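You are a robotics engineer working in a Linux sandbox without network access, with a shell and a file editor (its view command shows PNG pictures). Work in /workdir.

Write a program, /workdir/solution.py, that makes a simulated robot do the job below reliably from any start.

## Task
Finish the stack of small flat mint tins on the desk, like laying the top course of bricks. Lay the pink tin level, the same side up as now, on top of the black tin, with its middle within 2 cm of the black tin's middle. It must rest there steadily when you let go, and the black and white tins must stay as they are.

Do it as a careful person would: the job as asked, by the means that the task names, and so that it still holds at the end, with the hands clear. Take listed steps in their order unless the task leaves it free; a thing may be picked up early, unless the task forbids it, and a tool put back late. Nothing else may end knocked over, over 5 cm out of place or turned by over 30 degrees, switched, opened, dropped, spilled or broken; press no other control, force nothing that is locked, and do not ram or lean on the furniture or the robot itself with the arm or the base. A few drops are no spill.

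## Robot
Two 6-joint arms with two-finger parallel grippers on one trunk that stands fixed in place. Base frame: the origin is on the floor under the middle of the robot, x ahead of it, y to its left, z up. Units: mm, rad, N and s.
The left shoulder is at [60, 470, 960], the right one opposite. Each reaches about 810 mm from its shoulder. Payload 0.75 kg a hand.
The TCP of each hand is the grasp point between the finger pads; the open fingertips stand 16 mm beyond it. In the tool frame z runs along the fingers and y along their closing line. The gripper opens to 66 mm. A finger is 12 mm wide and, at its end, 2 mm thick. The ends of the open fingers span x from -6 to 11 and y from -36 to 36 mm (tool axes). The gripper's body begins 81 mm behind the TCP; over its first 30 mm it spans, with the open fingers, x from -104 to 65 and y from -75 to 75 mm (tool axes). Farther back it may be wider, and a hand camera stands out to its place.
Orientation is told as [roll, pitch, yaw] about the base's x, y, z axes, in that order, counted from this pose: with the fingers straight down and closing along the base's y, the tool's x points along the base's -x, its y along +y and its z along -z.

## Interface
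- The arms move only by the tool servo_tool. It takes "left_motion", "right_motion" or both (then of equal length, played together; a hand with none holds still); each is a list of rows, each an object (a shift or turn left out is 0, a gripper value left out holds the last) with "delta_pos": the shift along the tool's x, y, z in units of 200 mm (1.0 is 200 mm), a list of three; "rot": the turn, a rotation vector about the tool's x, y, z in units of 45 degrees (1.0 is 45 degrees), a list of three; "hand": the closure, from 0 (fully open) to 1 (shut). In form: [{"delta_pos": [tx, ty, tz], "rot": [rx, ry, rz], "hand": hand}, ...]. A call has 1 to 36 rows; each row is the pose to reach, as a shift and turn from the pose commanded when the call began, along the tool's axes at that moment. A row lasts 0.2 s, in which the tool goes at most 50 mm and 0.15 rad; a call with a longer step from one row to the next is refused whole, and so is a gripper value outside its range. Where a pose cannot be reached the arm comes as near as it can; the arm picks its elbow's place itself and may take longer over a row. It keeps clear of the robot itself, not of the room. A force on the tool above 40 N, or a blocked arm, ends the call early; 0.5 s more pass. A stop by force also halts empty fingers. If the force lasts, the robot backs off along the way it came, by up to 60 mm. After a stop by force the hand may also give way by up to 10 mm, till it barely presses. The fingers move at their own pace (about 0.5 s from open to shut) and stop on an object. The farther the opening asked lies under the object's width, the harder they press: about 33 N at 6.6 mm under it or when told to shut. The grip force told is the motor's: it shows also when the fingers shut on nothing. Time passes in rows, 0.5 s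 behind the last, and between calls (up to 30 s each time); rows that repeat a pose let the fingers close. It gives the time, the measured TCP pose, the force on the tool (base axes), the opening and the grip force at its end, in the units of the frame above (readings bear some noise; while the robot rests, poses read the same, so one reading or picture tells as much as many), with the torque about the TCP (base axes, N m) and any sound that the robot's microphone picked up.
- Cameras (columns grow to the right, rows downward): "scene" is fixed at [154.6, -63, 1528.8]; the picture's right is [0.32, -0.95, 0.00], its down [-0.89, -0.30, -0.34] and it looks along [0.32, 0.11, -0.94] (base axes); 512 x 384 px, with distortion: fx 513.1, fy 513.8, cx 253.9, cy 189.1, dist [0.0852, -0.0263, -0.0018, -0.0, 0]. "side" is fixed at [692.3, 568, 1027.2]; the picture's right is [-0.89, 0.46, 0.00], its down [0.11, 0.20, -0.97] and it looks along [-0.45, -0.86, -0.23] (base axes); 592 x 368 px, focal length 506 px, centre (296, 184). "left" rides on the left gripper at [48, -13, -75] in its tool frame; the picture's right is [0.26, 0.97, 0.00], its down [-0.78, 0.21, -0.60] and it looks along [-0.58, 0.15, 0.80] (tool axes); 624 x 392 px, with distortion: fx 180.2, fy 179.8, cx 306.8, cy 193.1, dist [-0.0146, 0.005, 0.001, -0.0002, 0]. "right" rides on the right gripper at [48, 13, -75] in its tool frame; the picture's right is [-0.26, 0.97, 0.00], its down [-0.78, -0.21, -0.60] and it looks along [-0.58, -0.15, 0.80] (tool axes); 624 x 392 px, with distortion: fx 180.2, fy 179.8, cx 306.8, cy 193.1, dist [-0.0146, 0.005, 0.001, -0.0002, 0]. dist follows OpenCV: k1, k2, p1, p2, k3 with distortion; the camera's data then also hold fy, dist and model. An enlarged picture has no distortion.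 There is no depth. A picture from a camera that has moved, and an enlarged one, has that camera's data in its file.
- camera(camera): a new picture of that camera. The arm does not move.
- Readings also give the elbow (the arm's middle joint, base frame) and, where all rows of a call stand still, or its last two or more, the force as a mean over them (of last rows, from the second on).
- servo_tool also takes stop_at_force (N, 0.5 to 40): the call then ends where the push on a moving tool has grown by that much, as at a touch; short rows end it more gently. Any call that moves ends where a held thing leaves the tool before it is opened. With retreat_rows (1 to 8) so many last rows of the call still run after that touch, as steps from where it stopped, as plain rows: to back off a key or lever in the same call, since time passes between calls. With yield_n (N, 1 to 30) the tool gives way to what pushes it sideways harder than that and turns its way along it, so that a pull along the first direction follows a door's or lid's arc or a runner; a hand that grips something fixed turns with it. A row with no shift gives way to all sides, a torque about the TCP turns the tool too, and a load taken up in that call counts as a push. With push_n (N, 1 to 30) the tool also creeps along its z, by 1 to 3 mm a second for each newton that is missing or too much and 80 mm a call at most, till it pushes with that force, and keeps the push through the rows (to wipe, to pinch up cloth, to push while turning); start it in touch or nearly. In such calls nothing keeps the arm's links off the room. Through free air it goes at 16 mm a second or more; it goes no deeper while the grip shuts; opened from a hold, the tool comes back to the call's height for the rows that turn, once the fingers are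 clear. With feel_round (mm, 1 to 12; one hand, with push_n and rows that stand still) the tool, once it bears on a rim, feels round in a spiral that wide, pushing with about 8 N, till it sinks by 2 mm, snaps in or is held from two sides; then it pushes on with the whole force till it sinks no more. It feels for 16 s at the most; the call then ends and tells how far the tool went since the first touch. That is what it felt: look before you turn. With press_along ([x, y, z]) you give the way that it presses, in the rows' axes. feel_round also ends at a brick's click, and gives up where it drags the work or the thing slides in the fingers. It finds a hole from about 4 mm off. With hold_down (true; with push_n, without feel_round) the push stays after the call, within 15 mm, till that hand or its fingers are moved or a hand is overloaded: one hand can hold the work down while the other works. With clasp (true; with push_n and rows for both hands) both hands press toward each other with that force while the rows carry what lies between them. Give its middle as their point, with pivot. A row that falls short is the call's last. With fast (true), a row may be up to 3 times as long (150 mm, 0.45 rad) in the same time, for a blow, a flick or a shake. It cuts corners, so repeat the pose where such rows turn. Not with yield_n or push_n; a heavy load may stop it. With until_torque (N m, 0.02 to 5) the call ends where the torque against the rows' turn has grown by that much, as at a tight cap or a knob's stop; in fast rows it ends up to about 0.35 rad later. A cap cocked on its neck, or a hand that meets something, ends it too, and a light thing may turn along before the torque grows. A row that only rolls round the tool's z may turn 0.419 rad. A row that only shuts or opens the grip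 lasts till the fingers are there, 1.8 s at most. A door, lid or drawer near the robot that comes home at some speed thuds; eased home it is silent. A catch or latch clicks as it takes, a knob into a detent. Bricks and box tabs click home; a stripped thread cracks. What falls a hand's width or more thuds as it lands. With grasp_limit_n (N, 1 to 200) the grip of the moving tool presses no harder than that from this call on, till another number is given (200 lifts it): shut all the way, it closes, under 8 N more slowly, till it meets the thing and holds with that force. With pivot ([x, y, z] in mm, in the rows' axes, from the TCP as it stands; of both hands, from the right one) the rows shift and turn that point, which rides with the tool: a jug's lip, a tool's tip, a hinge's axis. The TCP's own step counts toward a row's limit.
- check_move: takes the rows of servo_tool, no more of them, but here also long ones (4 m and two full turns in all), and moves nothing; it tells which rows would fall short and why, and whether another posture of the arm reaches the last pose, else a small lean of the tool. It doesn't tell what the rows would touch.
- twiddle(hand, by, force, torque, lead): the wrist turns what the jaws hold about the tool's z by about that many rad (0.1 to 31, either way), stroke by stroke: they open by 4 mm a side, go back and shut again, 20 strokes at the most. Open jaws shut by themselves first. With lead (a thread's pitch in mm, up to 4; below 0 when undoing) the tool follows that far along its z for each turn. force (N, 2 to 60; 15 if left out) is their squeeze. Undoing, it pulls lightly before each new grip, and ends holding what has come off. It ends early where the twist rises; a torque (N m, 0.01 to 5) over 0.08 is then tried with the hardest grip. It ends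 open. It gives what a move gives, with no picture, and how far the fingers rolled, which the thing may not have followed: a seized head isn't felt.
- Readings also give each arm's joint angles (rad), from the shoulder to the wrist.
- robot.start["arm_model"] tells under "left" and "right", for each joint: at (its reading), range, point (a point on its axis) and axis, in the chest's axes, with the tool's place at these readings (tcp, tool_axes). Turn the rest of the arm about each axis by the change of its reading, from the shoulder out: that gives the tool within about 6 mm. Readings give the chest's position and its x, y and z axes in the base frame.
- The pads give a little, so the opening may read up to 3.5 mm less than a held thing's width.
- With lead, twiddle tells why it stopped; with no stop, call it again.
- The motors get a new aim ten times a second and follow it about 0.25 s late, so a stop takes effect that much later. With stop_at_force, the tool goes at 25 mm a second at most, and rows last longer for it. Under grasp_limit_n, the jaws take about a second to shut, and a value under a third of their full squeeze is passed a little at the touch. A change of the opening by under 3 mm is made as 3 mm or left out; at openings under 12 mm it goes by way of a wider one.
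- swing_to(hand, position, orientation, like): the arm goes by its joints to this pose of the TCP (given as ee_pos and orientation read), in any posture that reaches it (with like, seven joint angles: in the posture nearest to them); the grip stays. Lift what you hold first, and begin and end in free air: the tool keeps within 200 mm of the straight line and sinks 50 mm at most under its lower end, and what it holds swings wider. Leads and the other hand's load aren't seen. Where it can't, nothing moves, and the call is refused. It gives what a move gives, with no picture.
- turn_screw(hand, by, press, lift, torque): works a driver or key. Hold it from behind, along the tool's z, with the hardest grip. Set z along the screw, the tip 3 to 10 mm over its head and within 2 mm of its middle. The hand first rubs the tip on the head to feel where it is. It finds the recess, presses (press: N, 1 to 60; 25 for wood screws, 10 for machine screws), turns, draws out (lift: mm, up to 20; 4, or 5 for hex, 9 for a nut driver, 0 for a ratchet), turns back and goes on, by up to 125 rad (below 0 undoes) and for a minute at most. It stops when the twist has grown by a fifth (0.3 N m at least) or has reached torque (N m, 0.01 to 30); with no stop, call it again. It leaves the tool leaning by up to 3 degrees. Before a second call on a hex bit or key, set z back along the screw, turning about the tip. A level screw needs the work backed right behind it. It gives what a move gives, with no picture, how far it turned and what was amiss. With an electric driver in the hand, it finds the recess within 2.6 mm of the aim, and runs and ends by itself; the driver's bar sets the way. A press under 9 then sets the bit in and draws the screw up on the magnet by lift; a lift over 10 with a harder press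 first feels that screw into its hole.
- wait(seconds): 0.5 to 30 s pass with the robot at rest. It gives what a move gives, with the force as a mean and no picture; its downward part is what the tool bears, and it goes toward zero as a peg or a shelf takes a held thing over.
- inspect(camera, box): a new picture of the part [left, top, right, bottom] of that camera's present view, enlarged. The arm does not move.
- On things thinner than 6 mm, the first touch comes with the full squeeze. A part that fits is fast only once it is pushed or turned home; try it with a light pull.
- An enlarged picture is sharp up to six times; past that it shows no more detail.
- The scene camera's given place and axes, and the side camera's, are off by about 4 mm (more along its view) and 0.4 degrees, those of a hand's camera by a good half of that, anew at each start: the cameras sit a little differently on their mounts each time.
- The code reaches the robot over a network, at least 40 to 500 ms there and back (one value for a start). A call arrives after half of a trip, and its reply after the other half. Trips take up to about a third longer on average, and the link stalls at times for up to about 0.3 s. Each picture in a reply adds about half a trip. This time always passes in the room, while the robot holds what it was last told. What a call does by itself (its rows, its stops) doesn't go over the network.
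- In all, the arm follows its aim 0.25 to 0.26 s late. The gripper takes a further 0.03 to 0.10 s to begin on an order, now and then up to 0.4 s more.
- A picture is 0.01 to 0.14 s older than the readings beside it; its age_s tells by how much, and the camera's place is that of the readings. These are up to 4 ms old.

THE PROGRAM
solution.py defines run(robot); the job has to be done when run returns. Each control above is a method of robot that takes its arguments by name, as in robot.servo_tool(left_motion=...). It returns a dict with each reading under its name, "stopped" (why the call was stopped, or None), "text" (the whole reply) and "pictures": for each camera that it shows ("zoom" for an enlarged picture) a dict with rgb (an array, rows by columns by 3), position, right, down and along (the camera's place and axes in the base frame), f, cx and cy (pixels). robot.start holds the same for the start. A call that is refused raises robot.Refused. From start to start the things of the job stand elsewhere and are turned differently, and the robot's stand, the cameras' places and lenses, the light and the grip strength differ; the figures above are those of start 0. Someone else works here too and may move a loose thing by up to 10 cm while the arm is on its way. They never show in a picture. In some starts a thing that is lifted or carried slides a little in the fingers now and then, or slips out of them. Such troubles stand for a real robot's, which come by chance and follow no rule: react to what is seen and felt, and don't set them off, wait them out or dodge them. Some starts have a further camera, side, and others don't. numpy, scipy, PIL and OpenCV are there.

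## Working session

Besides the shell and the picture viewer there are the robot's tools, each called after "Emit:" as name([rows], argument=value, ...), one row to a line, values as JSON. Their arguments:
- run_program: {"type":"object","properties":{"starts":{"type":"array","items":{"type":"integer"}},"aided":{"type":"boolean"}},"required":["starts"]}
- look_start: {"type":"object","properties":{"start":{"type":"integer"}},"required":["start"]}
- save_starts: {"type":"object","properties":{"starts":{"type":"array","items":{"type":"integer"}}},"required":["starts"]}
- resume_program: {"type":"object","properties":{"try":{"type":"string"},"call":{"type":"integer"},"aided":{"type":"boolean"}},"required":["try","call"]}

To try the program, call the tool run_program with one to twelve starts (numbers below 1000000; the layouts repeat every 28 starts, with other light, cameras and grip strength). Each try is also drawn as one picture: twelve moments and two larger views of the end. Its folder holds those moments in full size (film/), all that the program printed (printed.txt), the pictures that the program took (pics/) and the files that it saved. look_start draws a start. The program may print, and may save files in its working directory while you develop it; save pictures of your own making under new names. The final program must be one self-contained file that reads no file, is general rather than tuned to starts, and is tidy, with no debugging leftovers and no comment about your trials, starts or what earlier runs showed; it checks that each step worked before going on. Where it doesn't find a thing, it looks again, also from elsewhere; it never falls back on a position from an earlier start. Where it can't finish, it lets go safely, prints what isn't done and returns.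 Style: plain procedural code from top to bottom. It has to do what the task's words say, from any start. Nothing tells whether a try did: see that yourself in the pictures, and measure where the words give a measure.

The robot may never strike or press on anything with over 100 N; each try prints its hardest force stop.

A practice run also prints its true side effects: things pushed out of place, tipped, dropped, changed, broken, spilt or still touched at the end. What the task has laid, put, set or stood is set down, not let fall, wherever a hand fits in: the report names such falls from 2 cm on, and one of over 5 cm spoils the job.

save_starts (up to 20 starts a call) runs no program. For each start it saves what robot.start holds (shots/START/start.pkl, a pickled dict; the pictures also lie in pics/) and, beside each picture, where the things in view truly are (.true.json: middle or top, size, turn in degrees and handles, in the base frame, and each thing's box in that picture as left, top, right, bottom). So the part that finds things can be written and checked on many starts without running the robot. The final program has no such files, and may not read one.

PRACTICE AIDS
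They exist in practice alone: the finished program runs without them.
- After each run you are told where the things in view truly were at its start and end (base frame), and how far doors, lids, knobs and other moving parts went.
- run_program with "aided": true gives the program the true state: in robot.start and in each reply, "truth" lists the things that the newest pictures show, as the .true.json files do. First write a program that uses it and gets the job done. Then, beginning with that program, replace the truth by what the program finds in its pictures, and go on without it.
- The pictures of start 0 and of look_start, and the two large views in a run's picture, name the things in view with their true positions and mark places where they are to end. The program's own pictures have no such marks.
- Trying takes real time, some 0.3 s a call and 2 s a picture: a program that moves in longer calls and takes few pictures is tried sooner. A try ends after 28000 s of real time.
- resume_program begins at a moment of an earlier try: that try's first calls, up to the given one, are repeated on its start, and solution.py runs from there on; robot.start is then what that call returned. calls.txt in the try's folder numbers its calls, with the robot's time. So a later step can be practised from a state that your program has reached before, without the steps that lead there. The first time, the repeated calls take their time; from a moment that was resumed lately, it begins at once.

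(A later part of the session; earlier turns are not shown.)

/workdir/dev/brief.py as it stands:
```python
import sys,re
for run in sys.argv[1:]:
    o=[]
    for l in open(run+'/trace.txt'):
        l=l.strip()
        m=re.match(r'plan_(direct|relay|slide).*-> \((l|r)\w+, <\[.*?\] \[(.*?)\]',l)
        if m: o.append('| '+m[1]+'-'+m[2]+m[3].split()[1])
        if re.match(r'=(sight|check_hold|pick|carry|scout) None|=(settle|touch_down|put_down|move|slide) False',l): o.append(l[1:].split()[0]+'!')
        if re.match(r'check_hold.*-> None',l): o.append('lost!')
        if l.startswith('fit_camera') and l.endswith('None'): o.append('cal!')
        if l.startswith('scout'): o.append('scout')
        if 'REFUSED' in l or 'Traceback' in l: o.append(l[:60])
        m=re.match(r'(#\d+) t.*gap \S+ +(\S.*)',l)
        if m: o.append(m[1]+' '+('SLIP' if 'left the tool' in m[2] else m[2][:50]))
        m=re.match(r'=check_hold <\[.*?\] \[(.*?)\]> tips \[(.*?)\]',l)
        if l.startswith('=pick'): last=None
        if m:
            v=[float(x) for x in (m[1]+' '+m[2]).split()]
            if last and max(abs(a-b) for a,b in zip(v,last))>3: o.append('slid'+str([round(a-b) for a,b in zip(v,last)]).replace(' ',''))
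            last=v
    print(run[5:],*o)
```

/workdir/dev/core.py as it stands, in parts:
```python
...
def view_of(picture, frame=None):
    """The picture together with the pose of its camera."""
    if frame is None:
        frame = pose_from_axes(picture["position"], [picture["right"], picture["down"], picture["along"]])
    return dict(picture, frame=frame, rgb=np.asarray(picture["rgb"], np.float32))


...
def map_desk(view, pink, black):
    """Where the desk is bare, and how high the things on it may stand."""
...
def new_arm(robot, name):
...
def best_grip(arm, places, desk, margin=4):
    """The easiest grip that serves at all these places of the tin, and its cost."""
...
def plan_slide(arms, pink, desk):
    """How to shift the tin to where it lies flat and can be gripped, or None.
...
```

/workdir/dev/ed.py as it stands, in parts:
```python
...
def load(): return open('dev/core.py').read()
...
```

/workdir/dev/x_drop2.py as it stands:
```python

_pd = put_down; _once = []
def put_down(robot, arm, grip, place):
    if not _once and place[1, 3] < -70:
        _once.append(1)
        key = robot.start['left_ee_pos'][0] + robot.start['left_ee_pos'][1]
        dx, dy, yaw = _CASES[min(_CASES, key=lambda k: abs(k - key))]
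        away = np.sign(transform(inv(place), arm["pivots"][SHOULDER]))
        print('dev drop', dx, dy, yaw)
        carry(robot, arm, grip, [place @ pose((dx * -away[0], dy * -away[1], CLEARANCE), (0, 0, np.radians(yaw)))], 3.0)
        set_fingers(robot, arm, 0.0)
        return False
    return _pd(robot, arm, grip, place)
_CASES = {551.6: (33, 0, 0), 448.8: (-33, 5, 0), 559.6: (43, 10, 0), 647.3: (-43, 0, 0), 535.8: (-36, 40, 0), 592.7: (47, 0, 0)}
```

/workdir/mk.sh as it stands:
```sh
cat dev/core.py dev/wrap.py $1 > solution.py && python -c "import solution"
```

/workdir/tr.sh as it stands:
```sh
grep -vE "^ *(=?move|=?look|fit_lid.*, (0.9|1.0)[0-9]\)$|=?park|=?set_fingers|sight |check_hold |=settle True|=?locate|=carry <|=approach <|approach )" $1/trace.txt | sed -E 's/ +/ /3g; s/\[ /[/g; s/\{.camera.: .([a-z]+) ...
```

Emit:
run_program(starts=[0,2,3,4,7,8], aided=true)

```text
start 0: the program ran to its end; ended at 141 s after 66 calls; force stops 0; side effects: desk sachet tipped; picture: runs/018_start0/film.png
truly, at the start (base frame, mm): mint tin middle [454.0, 42.0, 732.0], turned 180.0 degrees; mint tin middle [480.0, -90.0, 746.0], turned 180.0 degrees; mint tin middle [480.0, -90.0, 732.0], turned 180.0 degrees; portable speaker volume dial middle [640.0, -19.0, 796.0], turned to 0.0 degrees (shut 0.0, open 180.0); computer mouse middle [680.0, 250.0, 746.0], turned -160.0 degrees; mouse mat middle [690.0, 220.0, 726.0], turned -176.0 degrees; portable speaker middle [680.0, -15.0, 754.0], turned -175.0 degrees; portable speaker power button middle [740.0, -10.0, 786.0], slid to -0.0 (shut 0.0, open 2.0)
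truly, at the end (base frame, mm): mint tin middle [561.0, -89.0, 732.0], turned 1.0 degrees; mint tin middle [479.0, -90.0, 746.0], turned 180.0 degrees; hair clip jaw middle [401.0, 610.0, 732.0], turned to -0.0 degrees (shut 0.0, open 30.0); hair clip middle [400.0, 610.0, 728.0], turned -150.0 degrees; drinking bottle middle [490.0, 650.0, 806.0], turned 180.0 degrees
truly, parts that move: portable speaker volume dial turns from 0 (shut) to 180 (open) degrees: 0 at the start, 0 to 0 on the way, 0 at the end; portable speaker power button slides from 0 (shut) to 2 (open) mm: -0 at the start, -0 to -0 on the way, -0 at the end; hair clip jaw turns from 0 (shut) to 30 (open) degrees: -0 at the start, -0 to -0 on the way, -0 at the end; laptop lid turns from 0 (shut) to 115 (open) degrees: -0 at the start, -0 to -0 on the way, -0 at the end
dev drop 33 0 0
Not done: the lids of the pink and the black tin were not both found.

start 2: the program ran to its end; ended at 147 s after 73 calls; force stops 0; side effects: desk sachet tipped; picture: runs/018_start2/film.png
truly, at the start (base frame, mm): mint tin middle [431.0, 94.0, 732.0], turned 180.0 degrees; mint tin middle [530.0, -90.0, 746.0], turned 180.0 degrees; mint tin middle [530.0, -90.0, 732.0], turned 180.0 degrees; portable speaker volume dial middle [690.0, -19.0, 796.0], turned to 0.0 degrees (shut 0.0, open 180.0)
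truly, at the end (base frame, mm): mint tin middle [443.0, -91.0, 732.0], turned 0.0 degrees; mint tin middle [531.0, -90.0, 746.0], turned -179.0 degrees; hair clip jaw middle [451.0, 610.0, 732.0], turned to -0.0 degrees (shut 0.0, open 30.0); hair clip middle [450.0, 610.0, 728.0], turned -150.0 degrees; drinking bottle middle [540.0, 650.0, 806.0], turned 180.0 degrees
truly, parts that move: portable speaker volume dial turns from 0 (shut) to 180 (open) degrees: 0 at the start, 0 to 0 on the way, 0 at the end; hair clip jaw turns from 0 (shut) to 30 (open) degrees: -0 at the start, -0 to -0 on the way, -0 at the end; portable speaker power button slides from 0 (shut) to 2 (open) mm: -0 at the start, -0 to -0 on the way, -0 at the end; laptop lid turns from 0 (shut) to 115 (open) degrees: -0 at the start, -0 to -0 on the way, -0 at the end
dev drop -33 5 0
Not done: the lids of the pink and the black tin were not both found.

start 3: the program ran to its end; ended at 266 s after 130 calls; force stops 0; side effects: none; picture: runs/018_start3/film.png
truly, at the start (base frame, mm): mint tin middle [480.0, 97.0, 732.0], turned 180.0 degrees; mint tin middle [480.0, -90.0, 746.0], turned 180.0 degrees; mint tin middle [480.0, -90.0, 732.0], turned 180.0 degrees; portable speaker volume dial middle [640.0, -19.0, 796.0], turned to 0.0 degrees (shut 0.0, open 180.0); computer mouse middle [680.0, 250.0, 746.0], turned -160.0 degrees; mouse mat middle [690.0, 220.0, 726.0], turned -176.0 degrees; portable speaker middle [680.0, -15.0, 754.0], turned -175.0 degrees
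truly, at the end (base frame, mm): mint tin middle [478.0, -95.0, 760.0], turned 178.0 degrees; mint tin middle [478.0, -93.0, 746.0], turned 178.0 degrees; bottle cap middle [490.0, 650.0, 876.0], turned 180.0 degrees; hair clip jaw middle [401.0, 610.0, 732.0], turned to -0.0 degrees (shut 0.0, open 30.0); hair clip middle [400.0, 610.0, 728.0], turned -150.0 degrees; drinking bottle middle [490.0, 650.0, 806.0], turned 180.0 degrees; takeaway cup middle [410.0, 770.0, 805.0], turned 180.0 degrees; mint tin middle [480.0, -90.0, 732.0], turned 180.0 degrees
truly, parts that move: portable speaker volume dial turns from 0 (shut) to 180 (open) degrees: 0 at the start, 0 to 0 on the way, 0 at the end; hair clip jaw turns from 0 (shut) to 30 (open) degrees: -0 at the start, -0 to -0 on the way, -0 at the end; portable speaker power button slides from 0 (shut) to 2 (open) mm: -0 at the start, -0 to -0 on the way, -0 at the end; laptop lid turns from 0 (shut) to 115 (open) degrees: -0 at the start, -0 to -0 on the way, -0 at the end
dev drop 43 10 0
Done: the pink tin lies on the black tin.

start 4: the program ran to its end; ended at 233 s after 114 calls; force stops 0; side effects: desk sachet tipped; picture: runs/018_start4/film.png
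truly, at the start (base frame, mm): mint tin middle [485.0, 129.0, 732.0], turned 180.0 degrees; mint tin middle [480.0, -90.0, 746.0], turned 180.0 degrees; mint tin middle [480.0, -90.0, 732.0], turned 180.0 degrees; computer mouse middle [680.0, 250.0, 746.0], turned -160.0 degrees; portable speaker volume dial middle [640.0, -19.0, 796.0], turned to 0.0 degrees (shut 0.0, open 180.0); mouse mat middle [690.0, 220.0, 726.0], turned -176.0 degrees; portable speaker middle [680.0, -15.0, 754.0], turned -175.0 degrees; portable speaker power button middle [740.0, -10.0, 786.0], slid to -0.0 (shut 0.0, open 2.0); laptop lid middle [736.0, 510.0, 859.0], turned to -0.0 degrees (shut 0.0, open 115.0); laptop middle [737.0, 510.0, 848.0], turned -90.0 degrees; laptop stand middle [729.0, 510.0, 789.0], turned -90.0 degrees; bottle cap middle [490.0, 650.0, 876.0], turned 180.0 degrees
truly, at the end (base frame, mm): mint tin middle [423.0, -93.0, 750.0], turned 179.0 degrees; mint tin middle [480.0, -90.0, 746.0], turned -180.0 degrees; hair clip jaw middle [401.0, 610.0, 732.0], turned to -0.0 degrees (shut 0.0, open 30.0); hair clip middle [400.0, 610.0, 728.0], turned -150.0 degrees; drinking bottle middle [490.0, 650.0, 806.0], turned 180.0 degrees; mint tin middle [480.0, -90.0, 732.0], turned 180.0 degrees
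truly, parts that move: portable speaker volume dial turns from 0 (shut) to 180 (open) degrees: 0 at the start, 0 to 0 on the way, 0 at the end; portable speaker power button slides from 0 (shut) to 2 (open) mm: -0 at the start, -0 to -0 on the way, -0 at the end; laptop lid turns from 0 (shut) to 115 (open) degrees: -0 at the start, -0 to -0 on the way, -0 at the end; hair clip jaw turns from 0 (shut) to 30 (open) degrees: -0 at the start, -0 to -0 on the way, -0 at the end
dev drop -43 0 0
Not done: the lids of the pink and the black tin were not both found.

start 7: the program ran to its end; ended at 200 s after 108 calls; force stops 0; side effects: desk sachet tipped; picture: runs/018_start7/film.png
truly, at the start (base frame, mm): mint tin middle [546.0, 137.0, 732.0], turned 180.0 degrees; mint tin middle [530.0, -90.0, 746.0], turned 180.0 degrees; mint tin middle [530.0, -90.0, 732.0], turned 180.0 degrees; portable speaker volume dial middle [690.0, -19.0, 796.0], turned to 0.0 degrees (shut 0.0, open 180.0); computer mouse middle [730.0, 250.0, 746.0], turned -160.0 degrees; mouse mat middle [740.0, 220.0, 726.0], turned -176.0 degrees; portable speaker middle [730.0, -15.0, 754.0], turned -175.0 degrees
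truly, at the end (base frame, mm): mint tin middle [445.0, -53.0, 732.0], turned 3.0 degrees; mint tin middle [530.0, -90.0, 746.0], turned 180.0 degrees; hair clip jaw middle [451.0, 610.0, 732.0], turned to -0.0 degrees (shut 0.0, open 30.0); hair clip middle [450.0, 610.0, 728.0], turned -150.0 degrees; drinking bottle middle [540.0, 650.0, 806.0], turned 180.0 degrees
truly, parts that move: portable speaker volume dial turns from 0 (shut) to 180 (open) degrees: 0 at the start, 0 to 0 on the way, 0 at the end; hair clip jaw turns from 0 (shut) to 30 (open) degrees: -0 at the start, -0 to -0 on the way, -0 at the end; portable speaker power button slides from 0 (shut) to 2 (open) mm: -0 at the start, -0 to -0 on the way, -0 at the end; laptop lid turns from 0 (shut) to 115 (open) degrees: -0 at the start, -0 to -0 on the way, -0 at the end
dev drop -36 40 0
Not done: the lids of the pink and the black tin were not both found.

start 8: the program ran to its end; ended at 1158 s after 455 calls; force stops 0; side effects: none; picture: runs/018_start8/film.png
truly, at the start (base frame, mm): mint tin middle [536.0, 39.0, 732.0], turned -180.0 degrees; mint tin middle [530.0, -90.0, 746.0], turned -180.0 degrees; mint tin middle [530.0, -90.0, 732.0], turned -180.0 degrees; portable speaker volume dial middle [690.0, -18.0, 796.0], turned to 0.0 degrees (shut 0.0, open 180.0); computer mouse middle [730.0, 250.0, 746.0], turned -160.0 degrees; mouse mat middle [740.0, 220.0, 726.0], turned -176.0 degrees; portable speaker middle [730.0, -15.0, 754.0], turned -175.0 degrees
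truly, at the end (base frame, mm): mint tin middle [657.0, -119.0, 732.0], turned -180.0 degrees; mint tin middle [526.0, -90.0, 746.0], turned -180.0 degrees; bottle cap middle [540.0, 650.0, 876.0], turned 180.0 degrees; drinking bottle middle [540.0, 650.0, 806.0], turned 180.0 degrees; cup lid middle [460.0, 770.0, 894.0], turned 180.0 degrees; takeaway cup middle [460.0, 770.0, 805.0], turned 180.0 degrees
truly, parts that move: portable speaker volume dial turns from 0 (shut) to 180 (open) degrees: 0 at the start, 0 to 0 on the way, 0 at the end; hair clip jaw turns from 0 (shut) to 30 (open) degrees: -0 at the start, -0 to -0 on the way, -0 at the end; portable speaker power button slides from 0 (shut) to 2 (open) mm: -0 at the start, -0 to -0 on the way, -0 at the end; laptop lid turns from 0 (shut) to 115 (open) degrees: -0 at the start, -0 to -0 on the way, -0 at the end
dev drop 47 0 0
Not done: the pink tin is 145 mm from its place on the black tin.
```

```bash
cd /workdir && python dev/brief.py runs/018_*; sh tr.sh runs/018_start8 190 | grep -E '^(=survey|plan_slide|=slide|plan_relay.*-> \(|plan_direct.*-> \()' | head -70
```

```text
018_start0 | direct-r30. scout scout!
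018_start2 | direct-r35. scout scout!
018_start3 | relay-l15. sight! sight! pick! | relay-l15. | direct-r25. | slide-r9.4 | direct-r20.
018_start4 | relay-l20. sight! sight! pick! | relay-l20. | direct-r25. scout scout!
018_start7 | relay-l20. slid[1,-4,0,0,0,-1] | direct-r35. scout scout!
018_start8 | relay-l30. slid[0,3,0,0,0,5] | direct-r35. | slide-r12.9 sight! sight! slide! | slide-r-9.5 | slide-r20.7 | slide-r20.3 | direct-r35. #144 SLIP move! settle! carry! | direct-r35. sight! sight! pick! scout | slide-r33.4 scout | slide-r44.8 sight! sight! slide! scout | slide-r33.3 scout | slide-r21.2 sight! scout | slide-r21. sight! sight! slide! scout | slide-r21. sight! sight! slide! scout | slide-r21. sight! sight! slide! scout | slide-r21. sight! sight! slide! scout | slide-r21. sight! sight! slide! scout | slide-r21. sight! sight! slide! scout | slide-r21. sight! sight! slide! scout | slide-r20.9 sight! sight! slide! scout
=survey (<[529.5  46.1 741.6] [0. 0. 179.9]>, <[523.3 -83. 755.6] [0. 0. 179.9]>, {})
plan_relay (left, right) <[529.5 46.1 741.6] [0. 0. 179.9]> <[523.3 -83. 769.6] [0. 0. 179.9]> {} -> (left, <[0. -10.2 5.9] [0. 30. -90.]>, <[451.3 13. 741.6] [0. 0. 179.9]>) [0.2s]
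=survey (<[452.1  13.9 741.5] [0. 0. 178.8]>, <[523.3 -83. 755.5] [0. 0. 179.9]>, {})
plan_direct (left, right) <[452.1 13.9 741.5] [0. 0. 178.8]> <[523.3 -83. 769.5] [0. 0. 179.9]> {} -> (right, <[0. 11.2 5.5] [0. 35. 90.]>) [0.0s]
=survey (<[574.8 -81.8 749.1] [-0.9 19.8 -179.6]>, <[522.6 -83. 755.7] [0. 0. -179.7]>, {})
plan_slide (left, right) <[574.8 -81.8 749.1] [-0.9 19.8 -179.6]> {} -> (right, <[1.2 6. 15. ] [-4.8 12.9 66.5]>, <[0.8 -46.6 7.3] [-4.8 12.9 66.5]>, [0. -61. 0.]) [0.2s]
=slide False
=survey (<[575.5 -81.7 752.8] [1. -35.6 -179.6]>, <[522.6 -83. 755.5] [0. 0. -179.7]>, {})
plan_slide (left, right) <[575.5 -81.7 752.8] [1. -35.6 -179.6]> {} -> (right, <[11.8 6.4 9. ] [57.1 -9.5 114.1]>, <[23.3 -52.8 -6. ] [57.1 -9.5 114.1]>, [20.5 -54.6 0. ]) [0.2s]
=slide True
=survey (<[573.7 -86.2 741.5] [0. 0. 179.8]>, <[520.1 -83. 755.5] [0. 0. -179.5]>, {})
plan_slide (left, right) <[573.7 -86.2 741.5] [0. 0. 179.8]> {} -> (right, <[6.1 6.3 13.6] [14.3 20.7 72.8]>, None, [18. -42. 0.]) [0.5s]
=slide True
=survey (<[577.6 -103.9 741.6] [0. 0. 179.9]>, <[520.1 -83. 755.6] [0. 0. -179.5]>, {})
plan_slide (left, right) <[577.6 -103.9 741.6] [0. 0. 179.9]> {} -> (right, <[6.2 6.2 13.6] [14.9 20.3 72.8]>, <[3.9 -44.6 7.3] [14.9 20.3 72.8]>, [0. -37. 0.]) [0.1s]
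=slide True
=survey (<[580.4 -136.7 741.6] [0. 0. -178.9]>, <[519.7 -83.4 755.6] [0. 0. -179.7]>, {})
plan_direct (left, right) <[580.4 -136.7 741.6] [0. 0. -178.9]> <[519.7 -83.4 769.6] [0. 0. -179.7]> {} -> (right, <[0. 11.2 5.5] [0. 35. 90.]>) [0.0s]
=survey (<[579.4 -136.7 741.6] [0. 0. -179.]>, <[519.7 -83.4 755.6] [0. 0. -179.7]>, {})
plan_direct (left, right) <[579.4 -136.7 741.6] [0. 0. -179.]> <[519.7 -83.4 769.6] [0. 0. -179.7]> {} -> (right, <[0. 11.2 5.5] [0. 35. 90.]>) [0.0s]
=survey (<[659.5 -107.2 741.6] [0. 0. 179.7]>, <[519.7 -83.4 755.6] [0. 0. -179.7]>, {})
plan_slide (left, right) <[659.5 -107.2 741.6] [0. 0. 179.7]> {} -> (right, <[10. 8. 9.9] [32.1 33.4 80.2]>, None, [-60. -24. 0.]) [0.4s]
=slide True
=survey (<[661.3 -125.9 755.4] [23.9 4.3 175.9]>, <[519.7 -83.4 755.6] [0. 0. -179.7]>, {})
plan_slide (left, right) <[661.3 -125.9 755.4] [23.9 4.3 175.9]> {} -> (right, <[8.1 12.4 6.6] [42.3 44.8 103.6]>, None, [-54. 0. 0.]) [0.5s]
=slide False
=survey (<[659.9 -110.1 741.6] [0. 0. 179.7]>, <[519.7 -83.4 755.6] [0. 0. -179.7]>, {})
plan_slide (left, right) <[659.9 -110.1 741.6] [0. 0. 179.7]> {} -> (right, <[10. 7.9 9.9] [32.2 33.3 80.2]>, None, [-60. -24. 0.]) [0.4s]
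=slide True
=survey (<[660.2 -113.9 741.6] [0. 0. 179.4]>, <[519.7 -83.4 755.6] [0. 0. -179.7]>, {})
plan_slide (left, right) <[660.2 -113.9 741.6] [0. 0. 179.4]> {} -> (right, <[9.3 8.2 10.4] [40.7 21.2 98.5]>, None, [-60. -18. 0.]) [0.4s]
=slide True
=survey (<[660. -117.3 741.6] [0. 0. 178.3]>, <[519.7 -83.4 755.6] [0. 0. -179.7]>, {})
plan_slide (left, right) <[660. -117.3 741.6] [0. 0. 178.3]> {} -> (right, <[9.2 8.3 10.4] [40.8 21. 99.5]>, None, [-60. -12. 0.]) [0.5s]
=slide False
=survey (<[657.7 -119.3 741.6] [0. 0. 177.8]>, <[519.7 -83.4 755.6] [0. 0. -179.7]>, {})
plan_slide (left, right) <[657.7 -119.3 741.6] [0. 0. 177.8]> {} -> (right, <[9.1 8.4 10.4] [40.8 21. 100.1]>, None, [-54. -12. 0.]) [0.5s]
=slide False
=survey (<[657.7 -119. 741.6] [0. 0. 177.9]>, <[519.7 -83.4 755.6] [0. 0. -179.7]>, {})
plan_slide (left, right) <[657.7 -119. 741.6] [0. 0. 177.9]> {} -> (right, <[9.1 8.4 10.4] [40.8 21. 100. ]>, None, [-54. -12. 0.]) [0.5s]
=slide False
=survey (<[657.7 -119.6 741.5] [0. 0. 177.9]>, <[519.7 -83.4 755.5] [0. 0. -179.7]>, {})
plan_slide (left, right) <[657.7 -119.6 741.5] [0. 0. 177.9]> {} -> (right, <[9.1 8.4 10.4] [40.8 21. 100. ]>, None, [-54. -12. 0.]) [0.4s]
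=slide False
=survey (<[657.9 -119. 741.5] [0. 0. 177.9]>, <[519.7 -83.4 755.5] [0. 0. -179.7]>, {})
plan_slide (left, right) <[657.9 -119. 741.5] [0. 0. 177.9]> {} -> (right, <[9.1 8.4 10.4] [40.8 21. 99.9]>, None, [-54. -18. 0.]) [0.5s]
=slide False
=survey (<[657.5 -119.7 741.5] [0. 0. 177.8]>, <[519.7 -83.4 755.5] [0. 0. -179.7]>, {})
plan_slide (left, right) <[657.5 -119.7 741.5] [0. 0. 177.8]> {} -> (right, <[9.1 8.4 10.4] [40.8 21. 100.1]>, None, [-54. -12. 0.]) [0.4s]
=slide False
=survey (<[657.8 -119. 741.6] [0. 0. 177.9]>, <[519.7 -83.4 755.6] [0. 0. -179.7]>, {})
plan_slide (left, right) <[657.8 -119. 741.6] [0. 0. 177.9]> {} -> (right, <[9.1 8.4 10.4] [40.8 21. 100. ]>, None, [-54. -12. 0.]) [0.4s]
=slide False
=survey (<[658.1 -120. 741.6] [0. 0. 177.9]>, <[519.7 -83.4 755.6] [0. 0. -179.7]>, {})
plan_slide (left, right) <[658.1 -120. 741.6] [0. 0. 177.9]> {} -> (right, <[9.1 8.4 10.4] [40.8 20.9 100. ]>, None, [-54. -12. 0.]) [0.4s]
=slide False
=survey (<[657.9 -119.1 741.6] [0. 0. 177.8]>, <[519.7 -83.4 755.6] [0. 0. -179.7]>, {})
```

View /workdir/runs/018_start8/film.png

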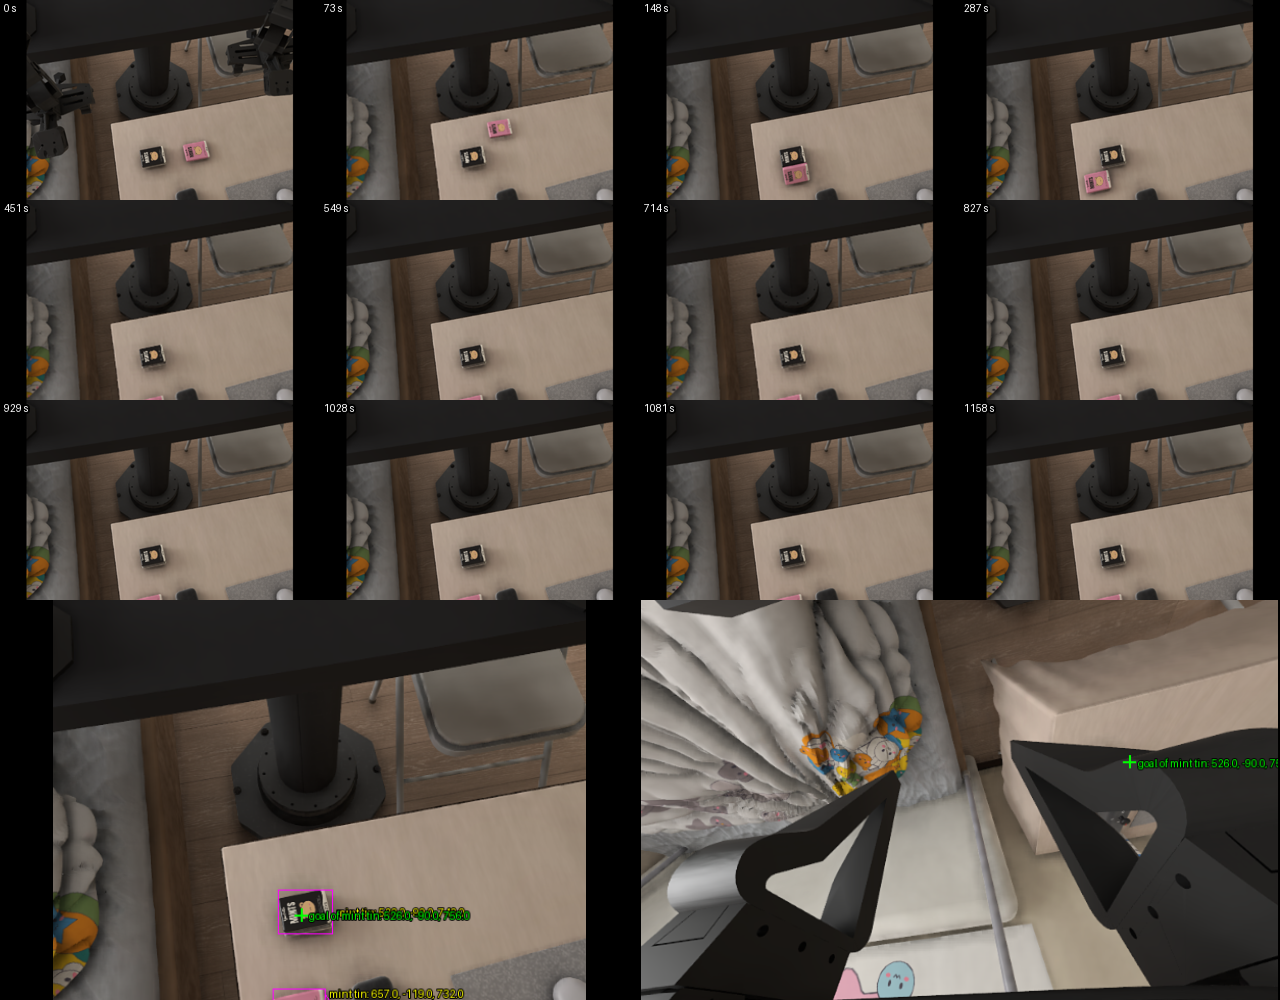

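```bash
cd /workdir && export OMP_NUM_THREADS=1 && cat > dev/k10.py <<'EOF'
import re,glob,numpy as np
np.set_printoptions(precision=0,suppress=True)
seen=set()
for f in sorted(glob.glob('runs/*/trace.txt')):
    t=open(f).read().split('\n'); last=None; touched=False
    for l in t:
        m=re.match(r'=survey \(<\[([^\]]*)\].*?<\[([^\]]*)\]',l)
        if m:
            p=np.array(m[1].split(),float); b=np.array(m[2].split(),float)
            if last is not None and not touched and np.linalg.norm(p-last)>15:
                key=f.split('start')[1].split('/')[0]
                if (key,round(p[0]/10)) not in seen:
                    seen.add((key,round(p[0]/10)))
                    d=min(np.linalg.norm(p-[60,s*470,960]) for s in (1,-1)); d0=min(np.linalg.norm(last-[60,s*470,960]) for s in (1,-1))
                    print(f[5:-10],'stack',b[0].round(),last[:2],'->',p[:2],'by',(p-last)[:2],round(np.linalg.norm(p-last)),'shoulder',round(d0),round(d))
            last=p; touched=False
        if re.search(r'gap (0\.0|4\d\.\d)/',l): touched=True
EOF
python dev/k10.py; timeout 500 python dev/k8.py | tail -18
```

```text
005_start0 stack 480.0 [454.  39.] -> [504.  18.] by [ 50. -20.] 54 shoulder 623 669
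006_start1 stack 476.0 [541. -67.] -> [ 552. -137.] by [ 11. -71.] 72 shoulder 665 634
006_start11 stack 530.0 [587. 139.] -> [502. 128.] by [-85. -11.] 86 shoulder 660 601
006_start5 stack 527.0 [599. 168.] -> [550. 255.] by [-49.  87.] 100 shoulder 657 579
007_start57 stack 667.0 [ 443. -121.] -> [ 446. -118.] by [3. 3.] 24 shoulder 662 651
007_start57 stack 667.0 [ 443. -122.] -> [ 445. -119.] by [2. 2.] 17 shoulder 664 657
009_start22 stack 532.0 [410. 113.] -> [440.  71.] by [ 30. -42.] 52 shoulder 546 593
009_start7 stack 534.0 [549. 145.] -> [577. 219.] by [29. 75.] 80 shoulder 626 615
010_start13 stack 527.0 [504. 208.] -> [456. 139.] by [-48. -69.] 84 shoulder 560 561
010_start18 stack 476.0 [420. 168.] -> [474. 195.] by [54. 27.] 61 shoulder 519 544
010_start9 stack 484.0 [505. 198.] -> [414. 194.] by [-91.  -4.] 91 shoulder 566 500
011_start23 stack 479.0 [499.   2.] -> [557.  38.] by [58. 36.] 68 shoulder 679 695
012_start21 stack 529.0 [517. 204.] -> [503. 262.] by [-13.  58.] 60 shoulder 572 536
012_start24 stack 529.0 [545. 130.] -> [525.  77.] by [-20. -53.] 57 shoulder 634 650
013_start61 stack 527.0 [600. 159.] -> [593. 246.] by [-7. 87.] 88 shoulder 663 621
013_start66 stack 482.0 [408.  34.] -> [488.  -8.] by [ 81. -43.] 91 shoulder 599 667
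013_start67 stack 532.0 [591. 137.] -> [586.  70.] by [ -5. -68.] 68 shoulder 665 697
013_start85 stack 476.0 [541. -63.] -> [ 566. -121.] by [ 25. -57.] 62 shoulder 666 652
013_start89 stack 524.0 [597. 164.] -> [555. 210.] by [-42.  46.] 62 shoulder 660 605
013_start95 stack 535.0 [595. 153.] -> [604.  99.] by [  9. -55.] 56 shoulder 662 696
016_start117 stack 531.0 [602. 160.] -> [525. 117.] by [-77. -44.] 89 shoulder 660 622
016_start123 stack 529.0 [587. 130.] -> [504. 185.] by [-84.  55.] 100 shoulder 662 568
016_start173 stack 526.0 [453.   4.] -> [445.  62.] by [-8. 59.] 59 shoulder 649 603
016_start49 stack 532.0 [520. 208.] -> [453. 191.] by [-67. -17.] 70 shoulder 573 529
016_start68 stack 488.0 [549.  30.] -> [517. 122.] by [-32.  92.] 97 shoulder 692 613
018_start3 stack 479.0 [480.  97.] -> [501. 154.] by [21. 57.] 61 shoulder 604 586
018_start4 stack 480.0 [483. 135.] -> [511.  90.] by [ 28. -44.] 52 shoulder 585 631
018_start8 stack 520.0 [ 579. -137.] -> [ 660. -107.] by [80. 29.] 85 shoulder 655 734
009_start7 [534. -83. 756.] y from 310 to -130
700 p#####dddddXX#######Xdd
680 p#####ddddddd#######ddd
660 p###ppppppddd#######ddd
640 ...pppppppppd#######ddp
620 .....ppppppppp####dddpp
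600 ..........pppppddddppp.
580 ............ppppp######
560 ..............ppp######
540 .................######
520 .................######
500 .................######
480 ..................pppp.
460 ...................pp..
440 .......................
420 .......................
400 .......................
worst 1.7751379013061523
```

```bash
cd /workdir && grep -n '#15[0-9] \|#16[0-9] \|#17[0-9] \|#18[0-9] \|#19[0-9] ' runs/018_start8/trace.txt | cut -c1-210 | sed "s/{[^}]*}//" | head -60
```

```text
674:    #150 inspect  [([586.0, -144.0, 732.0], -179.0), ([526.0, -90.0, 746.0], -180.0)]
686:        #151 t330.9 r rows 23 at [577.3, -146.4, 872.8] [ -2.9  30.7 -89.6] F [-30.3, -12.3, -1.0] gap 65.5/0.1  
689:        #152 t333.6 r rows 9 at [581.4, -148.9, 822.4] [ -0.9  31.4 -89.1] F [3.5, 1.6, 4.8] gap 65.5/0.1  
693:          #153 inspect  [([586.0, -144.0, 732.0], -179.0), ([526.0, -90.0, 746.0], -180.0)]
698:        #154 t336.6 r rows 9 at [578.9, -149.1, 767.9] [ -2.   31.5 -90.1] F [-24.9, -9.6, 6.2] gap 65.5/0.1  
702:          #155 inspect  [([663.0, -113.0, 732.0], 180.0), ([526.0, -90.0, 746.0], -180.0)]
711:        #156 t339.4 r rows 5 at [579.7, -150.4, 763.0] [ -1.5  31.2 -89.6] F [-22.3, -9.6, 5.5] gap 65.5/0.0  
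715:          #157 inspect  [([663.0, -113.0, 732.0], 180.0), ([526.0, -90.0, 746.0], -180.0)]
730:      #158 t344.0 r rows 14 at [579.7, -151.5, 876.9] [ -1.7  31.  -90. ] F [-4.3, -1.3, -9.2] gap 65.5/0.1  
733:      #159 t349.6 r rows 23 at [299.2, -400.7, 1003.3] [ 0.1 -5.6 -0.9] F [11.2, 4.8, 2.8] gap 65.5/0.1  
736:  #160 camera  [([663.0, -113.0, 732.0], 180.0), ([526.0, -90.0, 746.0], -180.0)]
739:    #161 inspect  [([663.0, -113.0, 732.0], 180.0), ([526.0, -90.0, 746.0], -180.0)]
743:  #162 camera  [([663.0, -113.0, 732.0], 180.0), ([526.0, -90.0, 746.0], -180.0)]
746:    #163 inspect  [([663.0, -113.0, 732.0], 180.0), ([526.0, -90.0, 746.0], -180.0)]
752:      #164 t358.7 l rows 23 at [522.4, 190.9, 928.1] [  7.9  34.2 100.7] F [-16.6, 6.7, -0.3] gap 65.9/0.2  
754:    #165 camera  [([663.0, -113.0, 732.0], 180.0), ([526.0, -90.0, 746.0], -180.0)]
758:        #166 t365.0 l rows 23 at [297.5, 400.7, 1004.6] [-0.7 -0.7  8.2] F [12.1, -4.2, 2.3] gap 65.9/0.0  
762:      #167 t370.3 r rows 23 at [518.9, -192.4, 933.3] [ -3.3  30.6 -91.6] F [-18.1, -8.9, -1.6] gap 65.5/0.2  
764:    #168 camera  [([663.0, -113.0, 732.0], 180.0), ([526.0, -90.0, 746.0], -180.0)]
766:      #169 inspect  [([663.0, -113.0, 732.0], 180.0), ([526.0, -90.0, 746.0], -180.0)]
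771:        #170 inspect  [([663.0, -113.0, 732.0], 180.0), ([526.0, -90.0, 746.0], -180.0)]
777:        #171 t377.6 r rows 23 at [296.2, -400.7, 1004.2] [-0.4 -6.3 -1.2] F [11.4, 5.3, 4.7] gap 65.5/0.0  
789:      #172 t384.2 r rows 27 at [648.0, -117.2, 875.3] [  27.7   28.5 -104.5] F [-24.3, -16.2, 0.0] gap 65.5/0.1  
792:      #173 t386.8 r rows 9 at [650.2, -111.6, 828.6] [  29.    29.9 -103.8] F [6.2, 4.1, 5.1] gap 65.5/0.0  
796:        #174 inspect  [([663.0, -113.0, 732.0], 180.0), ([526.0, -90.0, 746.0], -180.0)]
801:      #175 t389.9 r rows 8 at [652.3, -110.3, 777.4] [  31.4   32.4 -100.4] F [7.7, 5.1, 3.2] gap 65.5/0.1  
805:        #176 inspect  [([663.0, -113.0, 732.0], 180.0), ([526.0, -90.0, 746.0], -180.0)]
811:    #177 t392.3 r rows 4 at [652.0, -110.1, 777.1] [  31.3   32.4 -100.3] F [-5.3, -1.6, 3.5] gap 0.0/19.2  
815:      #178 t394.9 r rows 9 at [648.8, -107.5, 758.7] [ 31.7  33.5 -99.6] F [6.8, 4.4, 4.0] gap 0.0/18.8  
818:      #179 t396.7 r rows 5 at [647.4, -107.1, 754.0] [ 32.2  33.  -98.9] F [6.9, 5.0, 3.7] gap 0.0/18.4  
822:    #180 t398.5 r rows 5 at [646.4, -107.7, 750.5] [ 32.3  33.1 -98.9] F [7.1, 3.8, 2.7] gap 0.0/18.8  
823:    #181 t400.2 r rows 5 at [645.5, -107.8, 749.1] [ 32.   32.9 -98.7] F [-14.6, -7.9, 7.0] gap 0.0/19.0  
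824:    #182 t402.0 r rows 5 at [645.5, -107.8, 749.1] [ 32.   32.9 -98.9] F [-18.5, -12.8, 8.9] gap 0.0/18.5  
825:    #183 t403.8 r rows 5 at [645.6, -107.8, 748.9] [ 32.   32.9 -98.8] F [-4.6, -3.0, 10.8] gap 0.0/18.9  
828:    #184 t409.8 r rows 26 at [583.0, -133.5, 735.9] [ 30.8  32.3 -99.4] F [15.2, 12.6, -11.6] gap 0.0/18.5  
835:      #185 t414.0 r rows 17 at [579.9, -133.8, 877.5] [ 30.8  32.1 -99.2] F [-2.6, -2.5, -9.7] gap 0.0/18.7  
838:      #186 t420.2 r rows 27 at [299.4, -398.2, 1005.9] [ 0.4 -1.3  0.2] F [12.0, 3.1, 2.5] gap 0.0/19.3  
841:      #187 t422.2 r rows 4 at [298.8, -398.3, 1006.0] [ 0.4 -1.4  0.2] F [11.3, 3.9, 2.5] gap 65.5/0.1  
844:  #188 camera  [([662.0, -115.0, 732.0], -179.0), ([526.0, -90.0, 746.0], -180.0)]
847:    #189 inspect  [([662.0, -115.0, 732.0], -179.0), ([526.0, -90.0, 746.0], -180.0)]
851:  #190 camera  [([662.0, -115.0, 732.0], -179.0), ([526.0, -90.0, 746.0], -180.0)]
854:    #191 inspect  [([662.0, -115.0, 732.0], -179.0), ([526.0, -90.0, 746.0], -180.0)]
860:      #192 t431.7 l rows 23 at [517.2, 191.1, 933.0] [  7.5  34.4 100.2] F [-17.1, 6.8, -0.6] gap 65.9/0.0  
862:    #193 camera  [([662.0, -115.0, 732.0], -179.0), ([526.0, -90.0, 746.0], -180.0)]
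866:        #194 t438.1 l rows 23 at [300.0, 398.6, 1004.8] [-0.4 -0.6  7.8] F [11.0, -4.2, 1.5] gap 65.9/0.1  
870:      #195 t443.5 r rows 23 at [517.9, -193.7, 934.7] [ -2.1  34.3 -89.8] F [-18.9, -7.8, -0.8] gap 65.5/0.1  
872:    #196 camera  [([662.0, -115.0, 732.0], -179.0), ([526.0, -90.0, 746.0], -180.0)]
874:      #197 inspect  [([662.0, -115.0, 732.0], -179.0), ([526.0, -90.0, 746.0], -180.0)]
884:        #198 t451.2 r rows 23 at [299.4, -397.3, 1003.3] [ 0.1 -1.4  0.5] F [11.6, 4.6, 2.5] gap 65.5/0.1  
896:      #199 t457.6 r rows 25 at [646.6, -135.4, 883.4] [ 38.   19.2 -82.3] F [-21.5, -13.0, 1.7] gap 65.5/0.0  
```

```bash
cd /workdir && export OMP_NUM_THREADS=1 && nproc && cat > dev/k11.py <<'EOF'
import sys,glob,pickle,json,time,numpy as np,cv2
sys.path.insert(0,'dev'); import core as C
np.set_printoptions(precision=0,suppress=True,linewidth=200)
class R: pass
def one(s):
    rng=np.random.default_rng(s)
    st=pickle.load(open(f'shots/{s}/start.pkl','rb')); r=R(); r.start=st
    tins={}
    for f in glob.glob(f'shots/{s}/pics/*.true.json'):
        j=json.load(open(f)); j=j if isinstance(j,list) else j.get('things',j)
        for t in j:
            if t['name']=='mint tin': tins[tuple(t['centre'])]=1
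    p0=[t for t in tins if t[1]!=-90][0]; sx=[t for t in tins if t[1]==-90][0][0]
    run={480:'016_start51',530:'009_start7'}[round(sx)]
    name,n,pic,fr,a,_,tr=[x for x in pickle.load(open(f'runs/{run}/fits.pkl','rb')) if x[0]=='map_desk'][0]
    pink,black=a; d=C.map_desk(C.view_of(pic,fr),*a); off=black[:2,3]-(sx,-90)
    arms=[C.new_arm(r,h) for h in ('left','right')]
    for m in arms: m['pivots']=m['pivots']+np.r_[off,black[2,3]-753]
    out=[]; bad=[]
    while len(out)<40:
        a=rng.uniform(0,2*np.pi); L=rng.uniform(50,100); q=np.array(p0[:2])+L*np.array([np.cos(a),np.sin(a)])
        if q[0]<sx-110 or q[1]<-140: continue
        if abs(q[0]-sx)<55 and abs(q[1]+90)<75: continue
        if q[0]>sx+70 and abs(q[1]+20)<68: continue
        if q[0]>sx+75 and abs(q[1]-215)<130: continue
        p=pink.copy(); p[:2,3]=q+off
        if any(C.best_grip(m,[p],d)[0] is not None for m in arms): out.append('.'); continue
        pl=C.plan_slide(arms,p,d); out.append('X' if pl is None else 'd' if pl[2] is None else 'p')
        if out[-1] in 'Xd': bad.append(out[-1]+str(q))
    return s,sx,p0[:2],''.join(sorted(out)),bad
from multiprocessing import Pool
res=Pool(2).map(one,range(28))
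for r in res: print(*r[:4],*r[4][:6])
a=''.join(r[3] for r in res); print({c:round(a.count(c)/len(a),3) for c in '.pdX'})
EOF
timeout 560 python dev/k11.py
```

```text
1
0 480.0 (454.0, 42.0) .......................................p
1 480.0 (545.0, -66.0) ................................pppppppp
2 530.0 (431.0, 94.0) ........................................
3 480.0 (480.0, 97.0) ........................................
4 480.0 (485.0, 129.0) ........................................
5 530.0 (602.0, 166.0) .....................................ppp
6 530.0 (441.0, -20.0) .................................ppppppp
7 530.0 (546.0, 137.0) .....................................ppp
8 530.0 (536.0, 39.0) ...............................ppppppppp
9 480.0 (500.0, 193.0) ........................................
10 480.0 (405.0, 39.0) ........................................
11 530.0 (589.0, 141.0) .................................ppppppp
12 480.0 (541.0, 29.0) ..........................dppppppppppppp d[635.  50.]
13 530.0 (509.0, 199.0) ........................................
14 530.0 (477.0, 34.0) ...................................ppppp
15 530.0 (537.0, 143.0) .....................................ppp
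16 480.0 (398.0, 138.0) ........................................
17 530.0 (550.0, 112.0) ...................................ppppp
18 480.0 (422.0, 169.0) ........................................
19 530.0 (472.0, 108.0) ........................................
20 480.0 (507.0, 188.0) ........................................
21 530.0 (517.0, 208.0) ........................................
22 530.0 (410.0, 113.0) ........................................
23 480.0 (499.0, 10.0) .................................ppppppp
24 530.0 (547.0, 131.0) ...................................ppppp
25 530.0 (517.0, 107.0) ......................................pp
26 530.0 (534.0, 82.0) ...................................ppppp
27 480.0 (534.0, 152.0) ......................................pp
{'.': 0.923, 'p': 0.076, 'd': 0.001, 'X': 0.0}
```

```bash
cd /workdir && cat > dev/k12.py <<'EOF'
import re,glob,numpy as np
np.set_printoptions(precision=0,suppress=True)
starts={}
for f in sorted(glob.glob('runs/*/trace.txt')):
    t=open(f).read().split('\n'); held=None; key=int(f.split('start')[1].split('/')[0]); starts.setdefault(key,0)
    for l in t:
        m=re.search(r'#(\d+) t([\d.]+) . rows \d+ at \[([^\]]*)\].*gap ([\d.]+)/',l)
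        if not m: continue
        p=np.array(m[3].split(','),float); g=float(m[4])
        if 'left the tool' in l and held is not None:
            print(f[5:-10],'#'+m[1],'after',round(float(m[2])-held[0],1),'s; moved',p-held[1],'at',p); starts[key]+=1
        if 44<g<55: held=held or (float(m[2]),p)
        else: held=None
print(len(starts),'starts;',sum(v>0 for v in starts.values()),'with slips')
EOF
python dev/k12.py
```

```text
006_start8 #19 after 7.1 s; moved [-75. -32.  14.] at [463.  18. 762.]
009_start14 #19 after 6.0 s; moved [ 21. -29.  31.] at [497.  -8. 766.]
009_start20 #19 after 6.2 s; moved [-30. -53.  23.] at [479. 146. 767.]
012_start26 #27 after 6.4 s; moved [-63. -70.  27.] at [473.  22. 773.]
012_start26 #54 after 8.6 s; moved [  37. -103.   48.] at [527. -74. 794.]
013_start113 #252 after 7.0 s; moved [-73.  88.  44.] at [485. -39. 791.]
016_start141 #35 after 4.1 s; moved [-1. -1. 43.] at [ 567. -124.  788.]
016_start141 #61 after 7.4 s; moved [-59.  63.  46.] at [507. -61. 792.]
016_start51 #19 after 3.7 s; moved [-8. -1. 20.] at [496.  -4. 764.]
016_start54 #27 after 15.8 s; moved [-75. -76.  11.] at [459.  15. 755.]
018_start8 #144 after 3.9 s; moved [-7. -0. 43.] at [ 577. -150.  778.]
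53 starts; 8 with slips
```

```bash
cd /workdir && export OMP_NUM_THREADS=1 && sed -i 's/^_CASES = .*/_CASES = {551.6: (5, 38, 0), 448.8: (6, 44, 0), 559.6: (6, 49, 0), 647.3: (7, 56, 0), 535.8: (8, 62, 0), 592.7: (9, 67, 0)}/' dev/x_drop2.py && sh mk.sh dev/x_drop2.py && tail -1 solution.py
```

```text
_CASES = {551.6: (5, 38, 0), 448.8: (6, 44, 0), 559.6: (6, 49, 0), 647.3: (7, 56, 0), 535.8: (8, 62, 0), 592.7: (9, 67, 0)}
```

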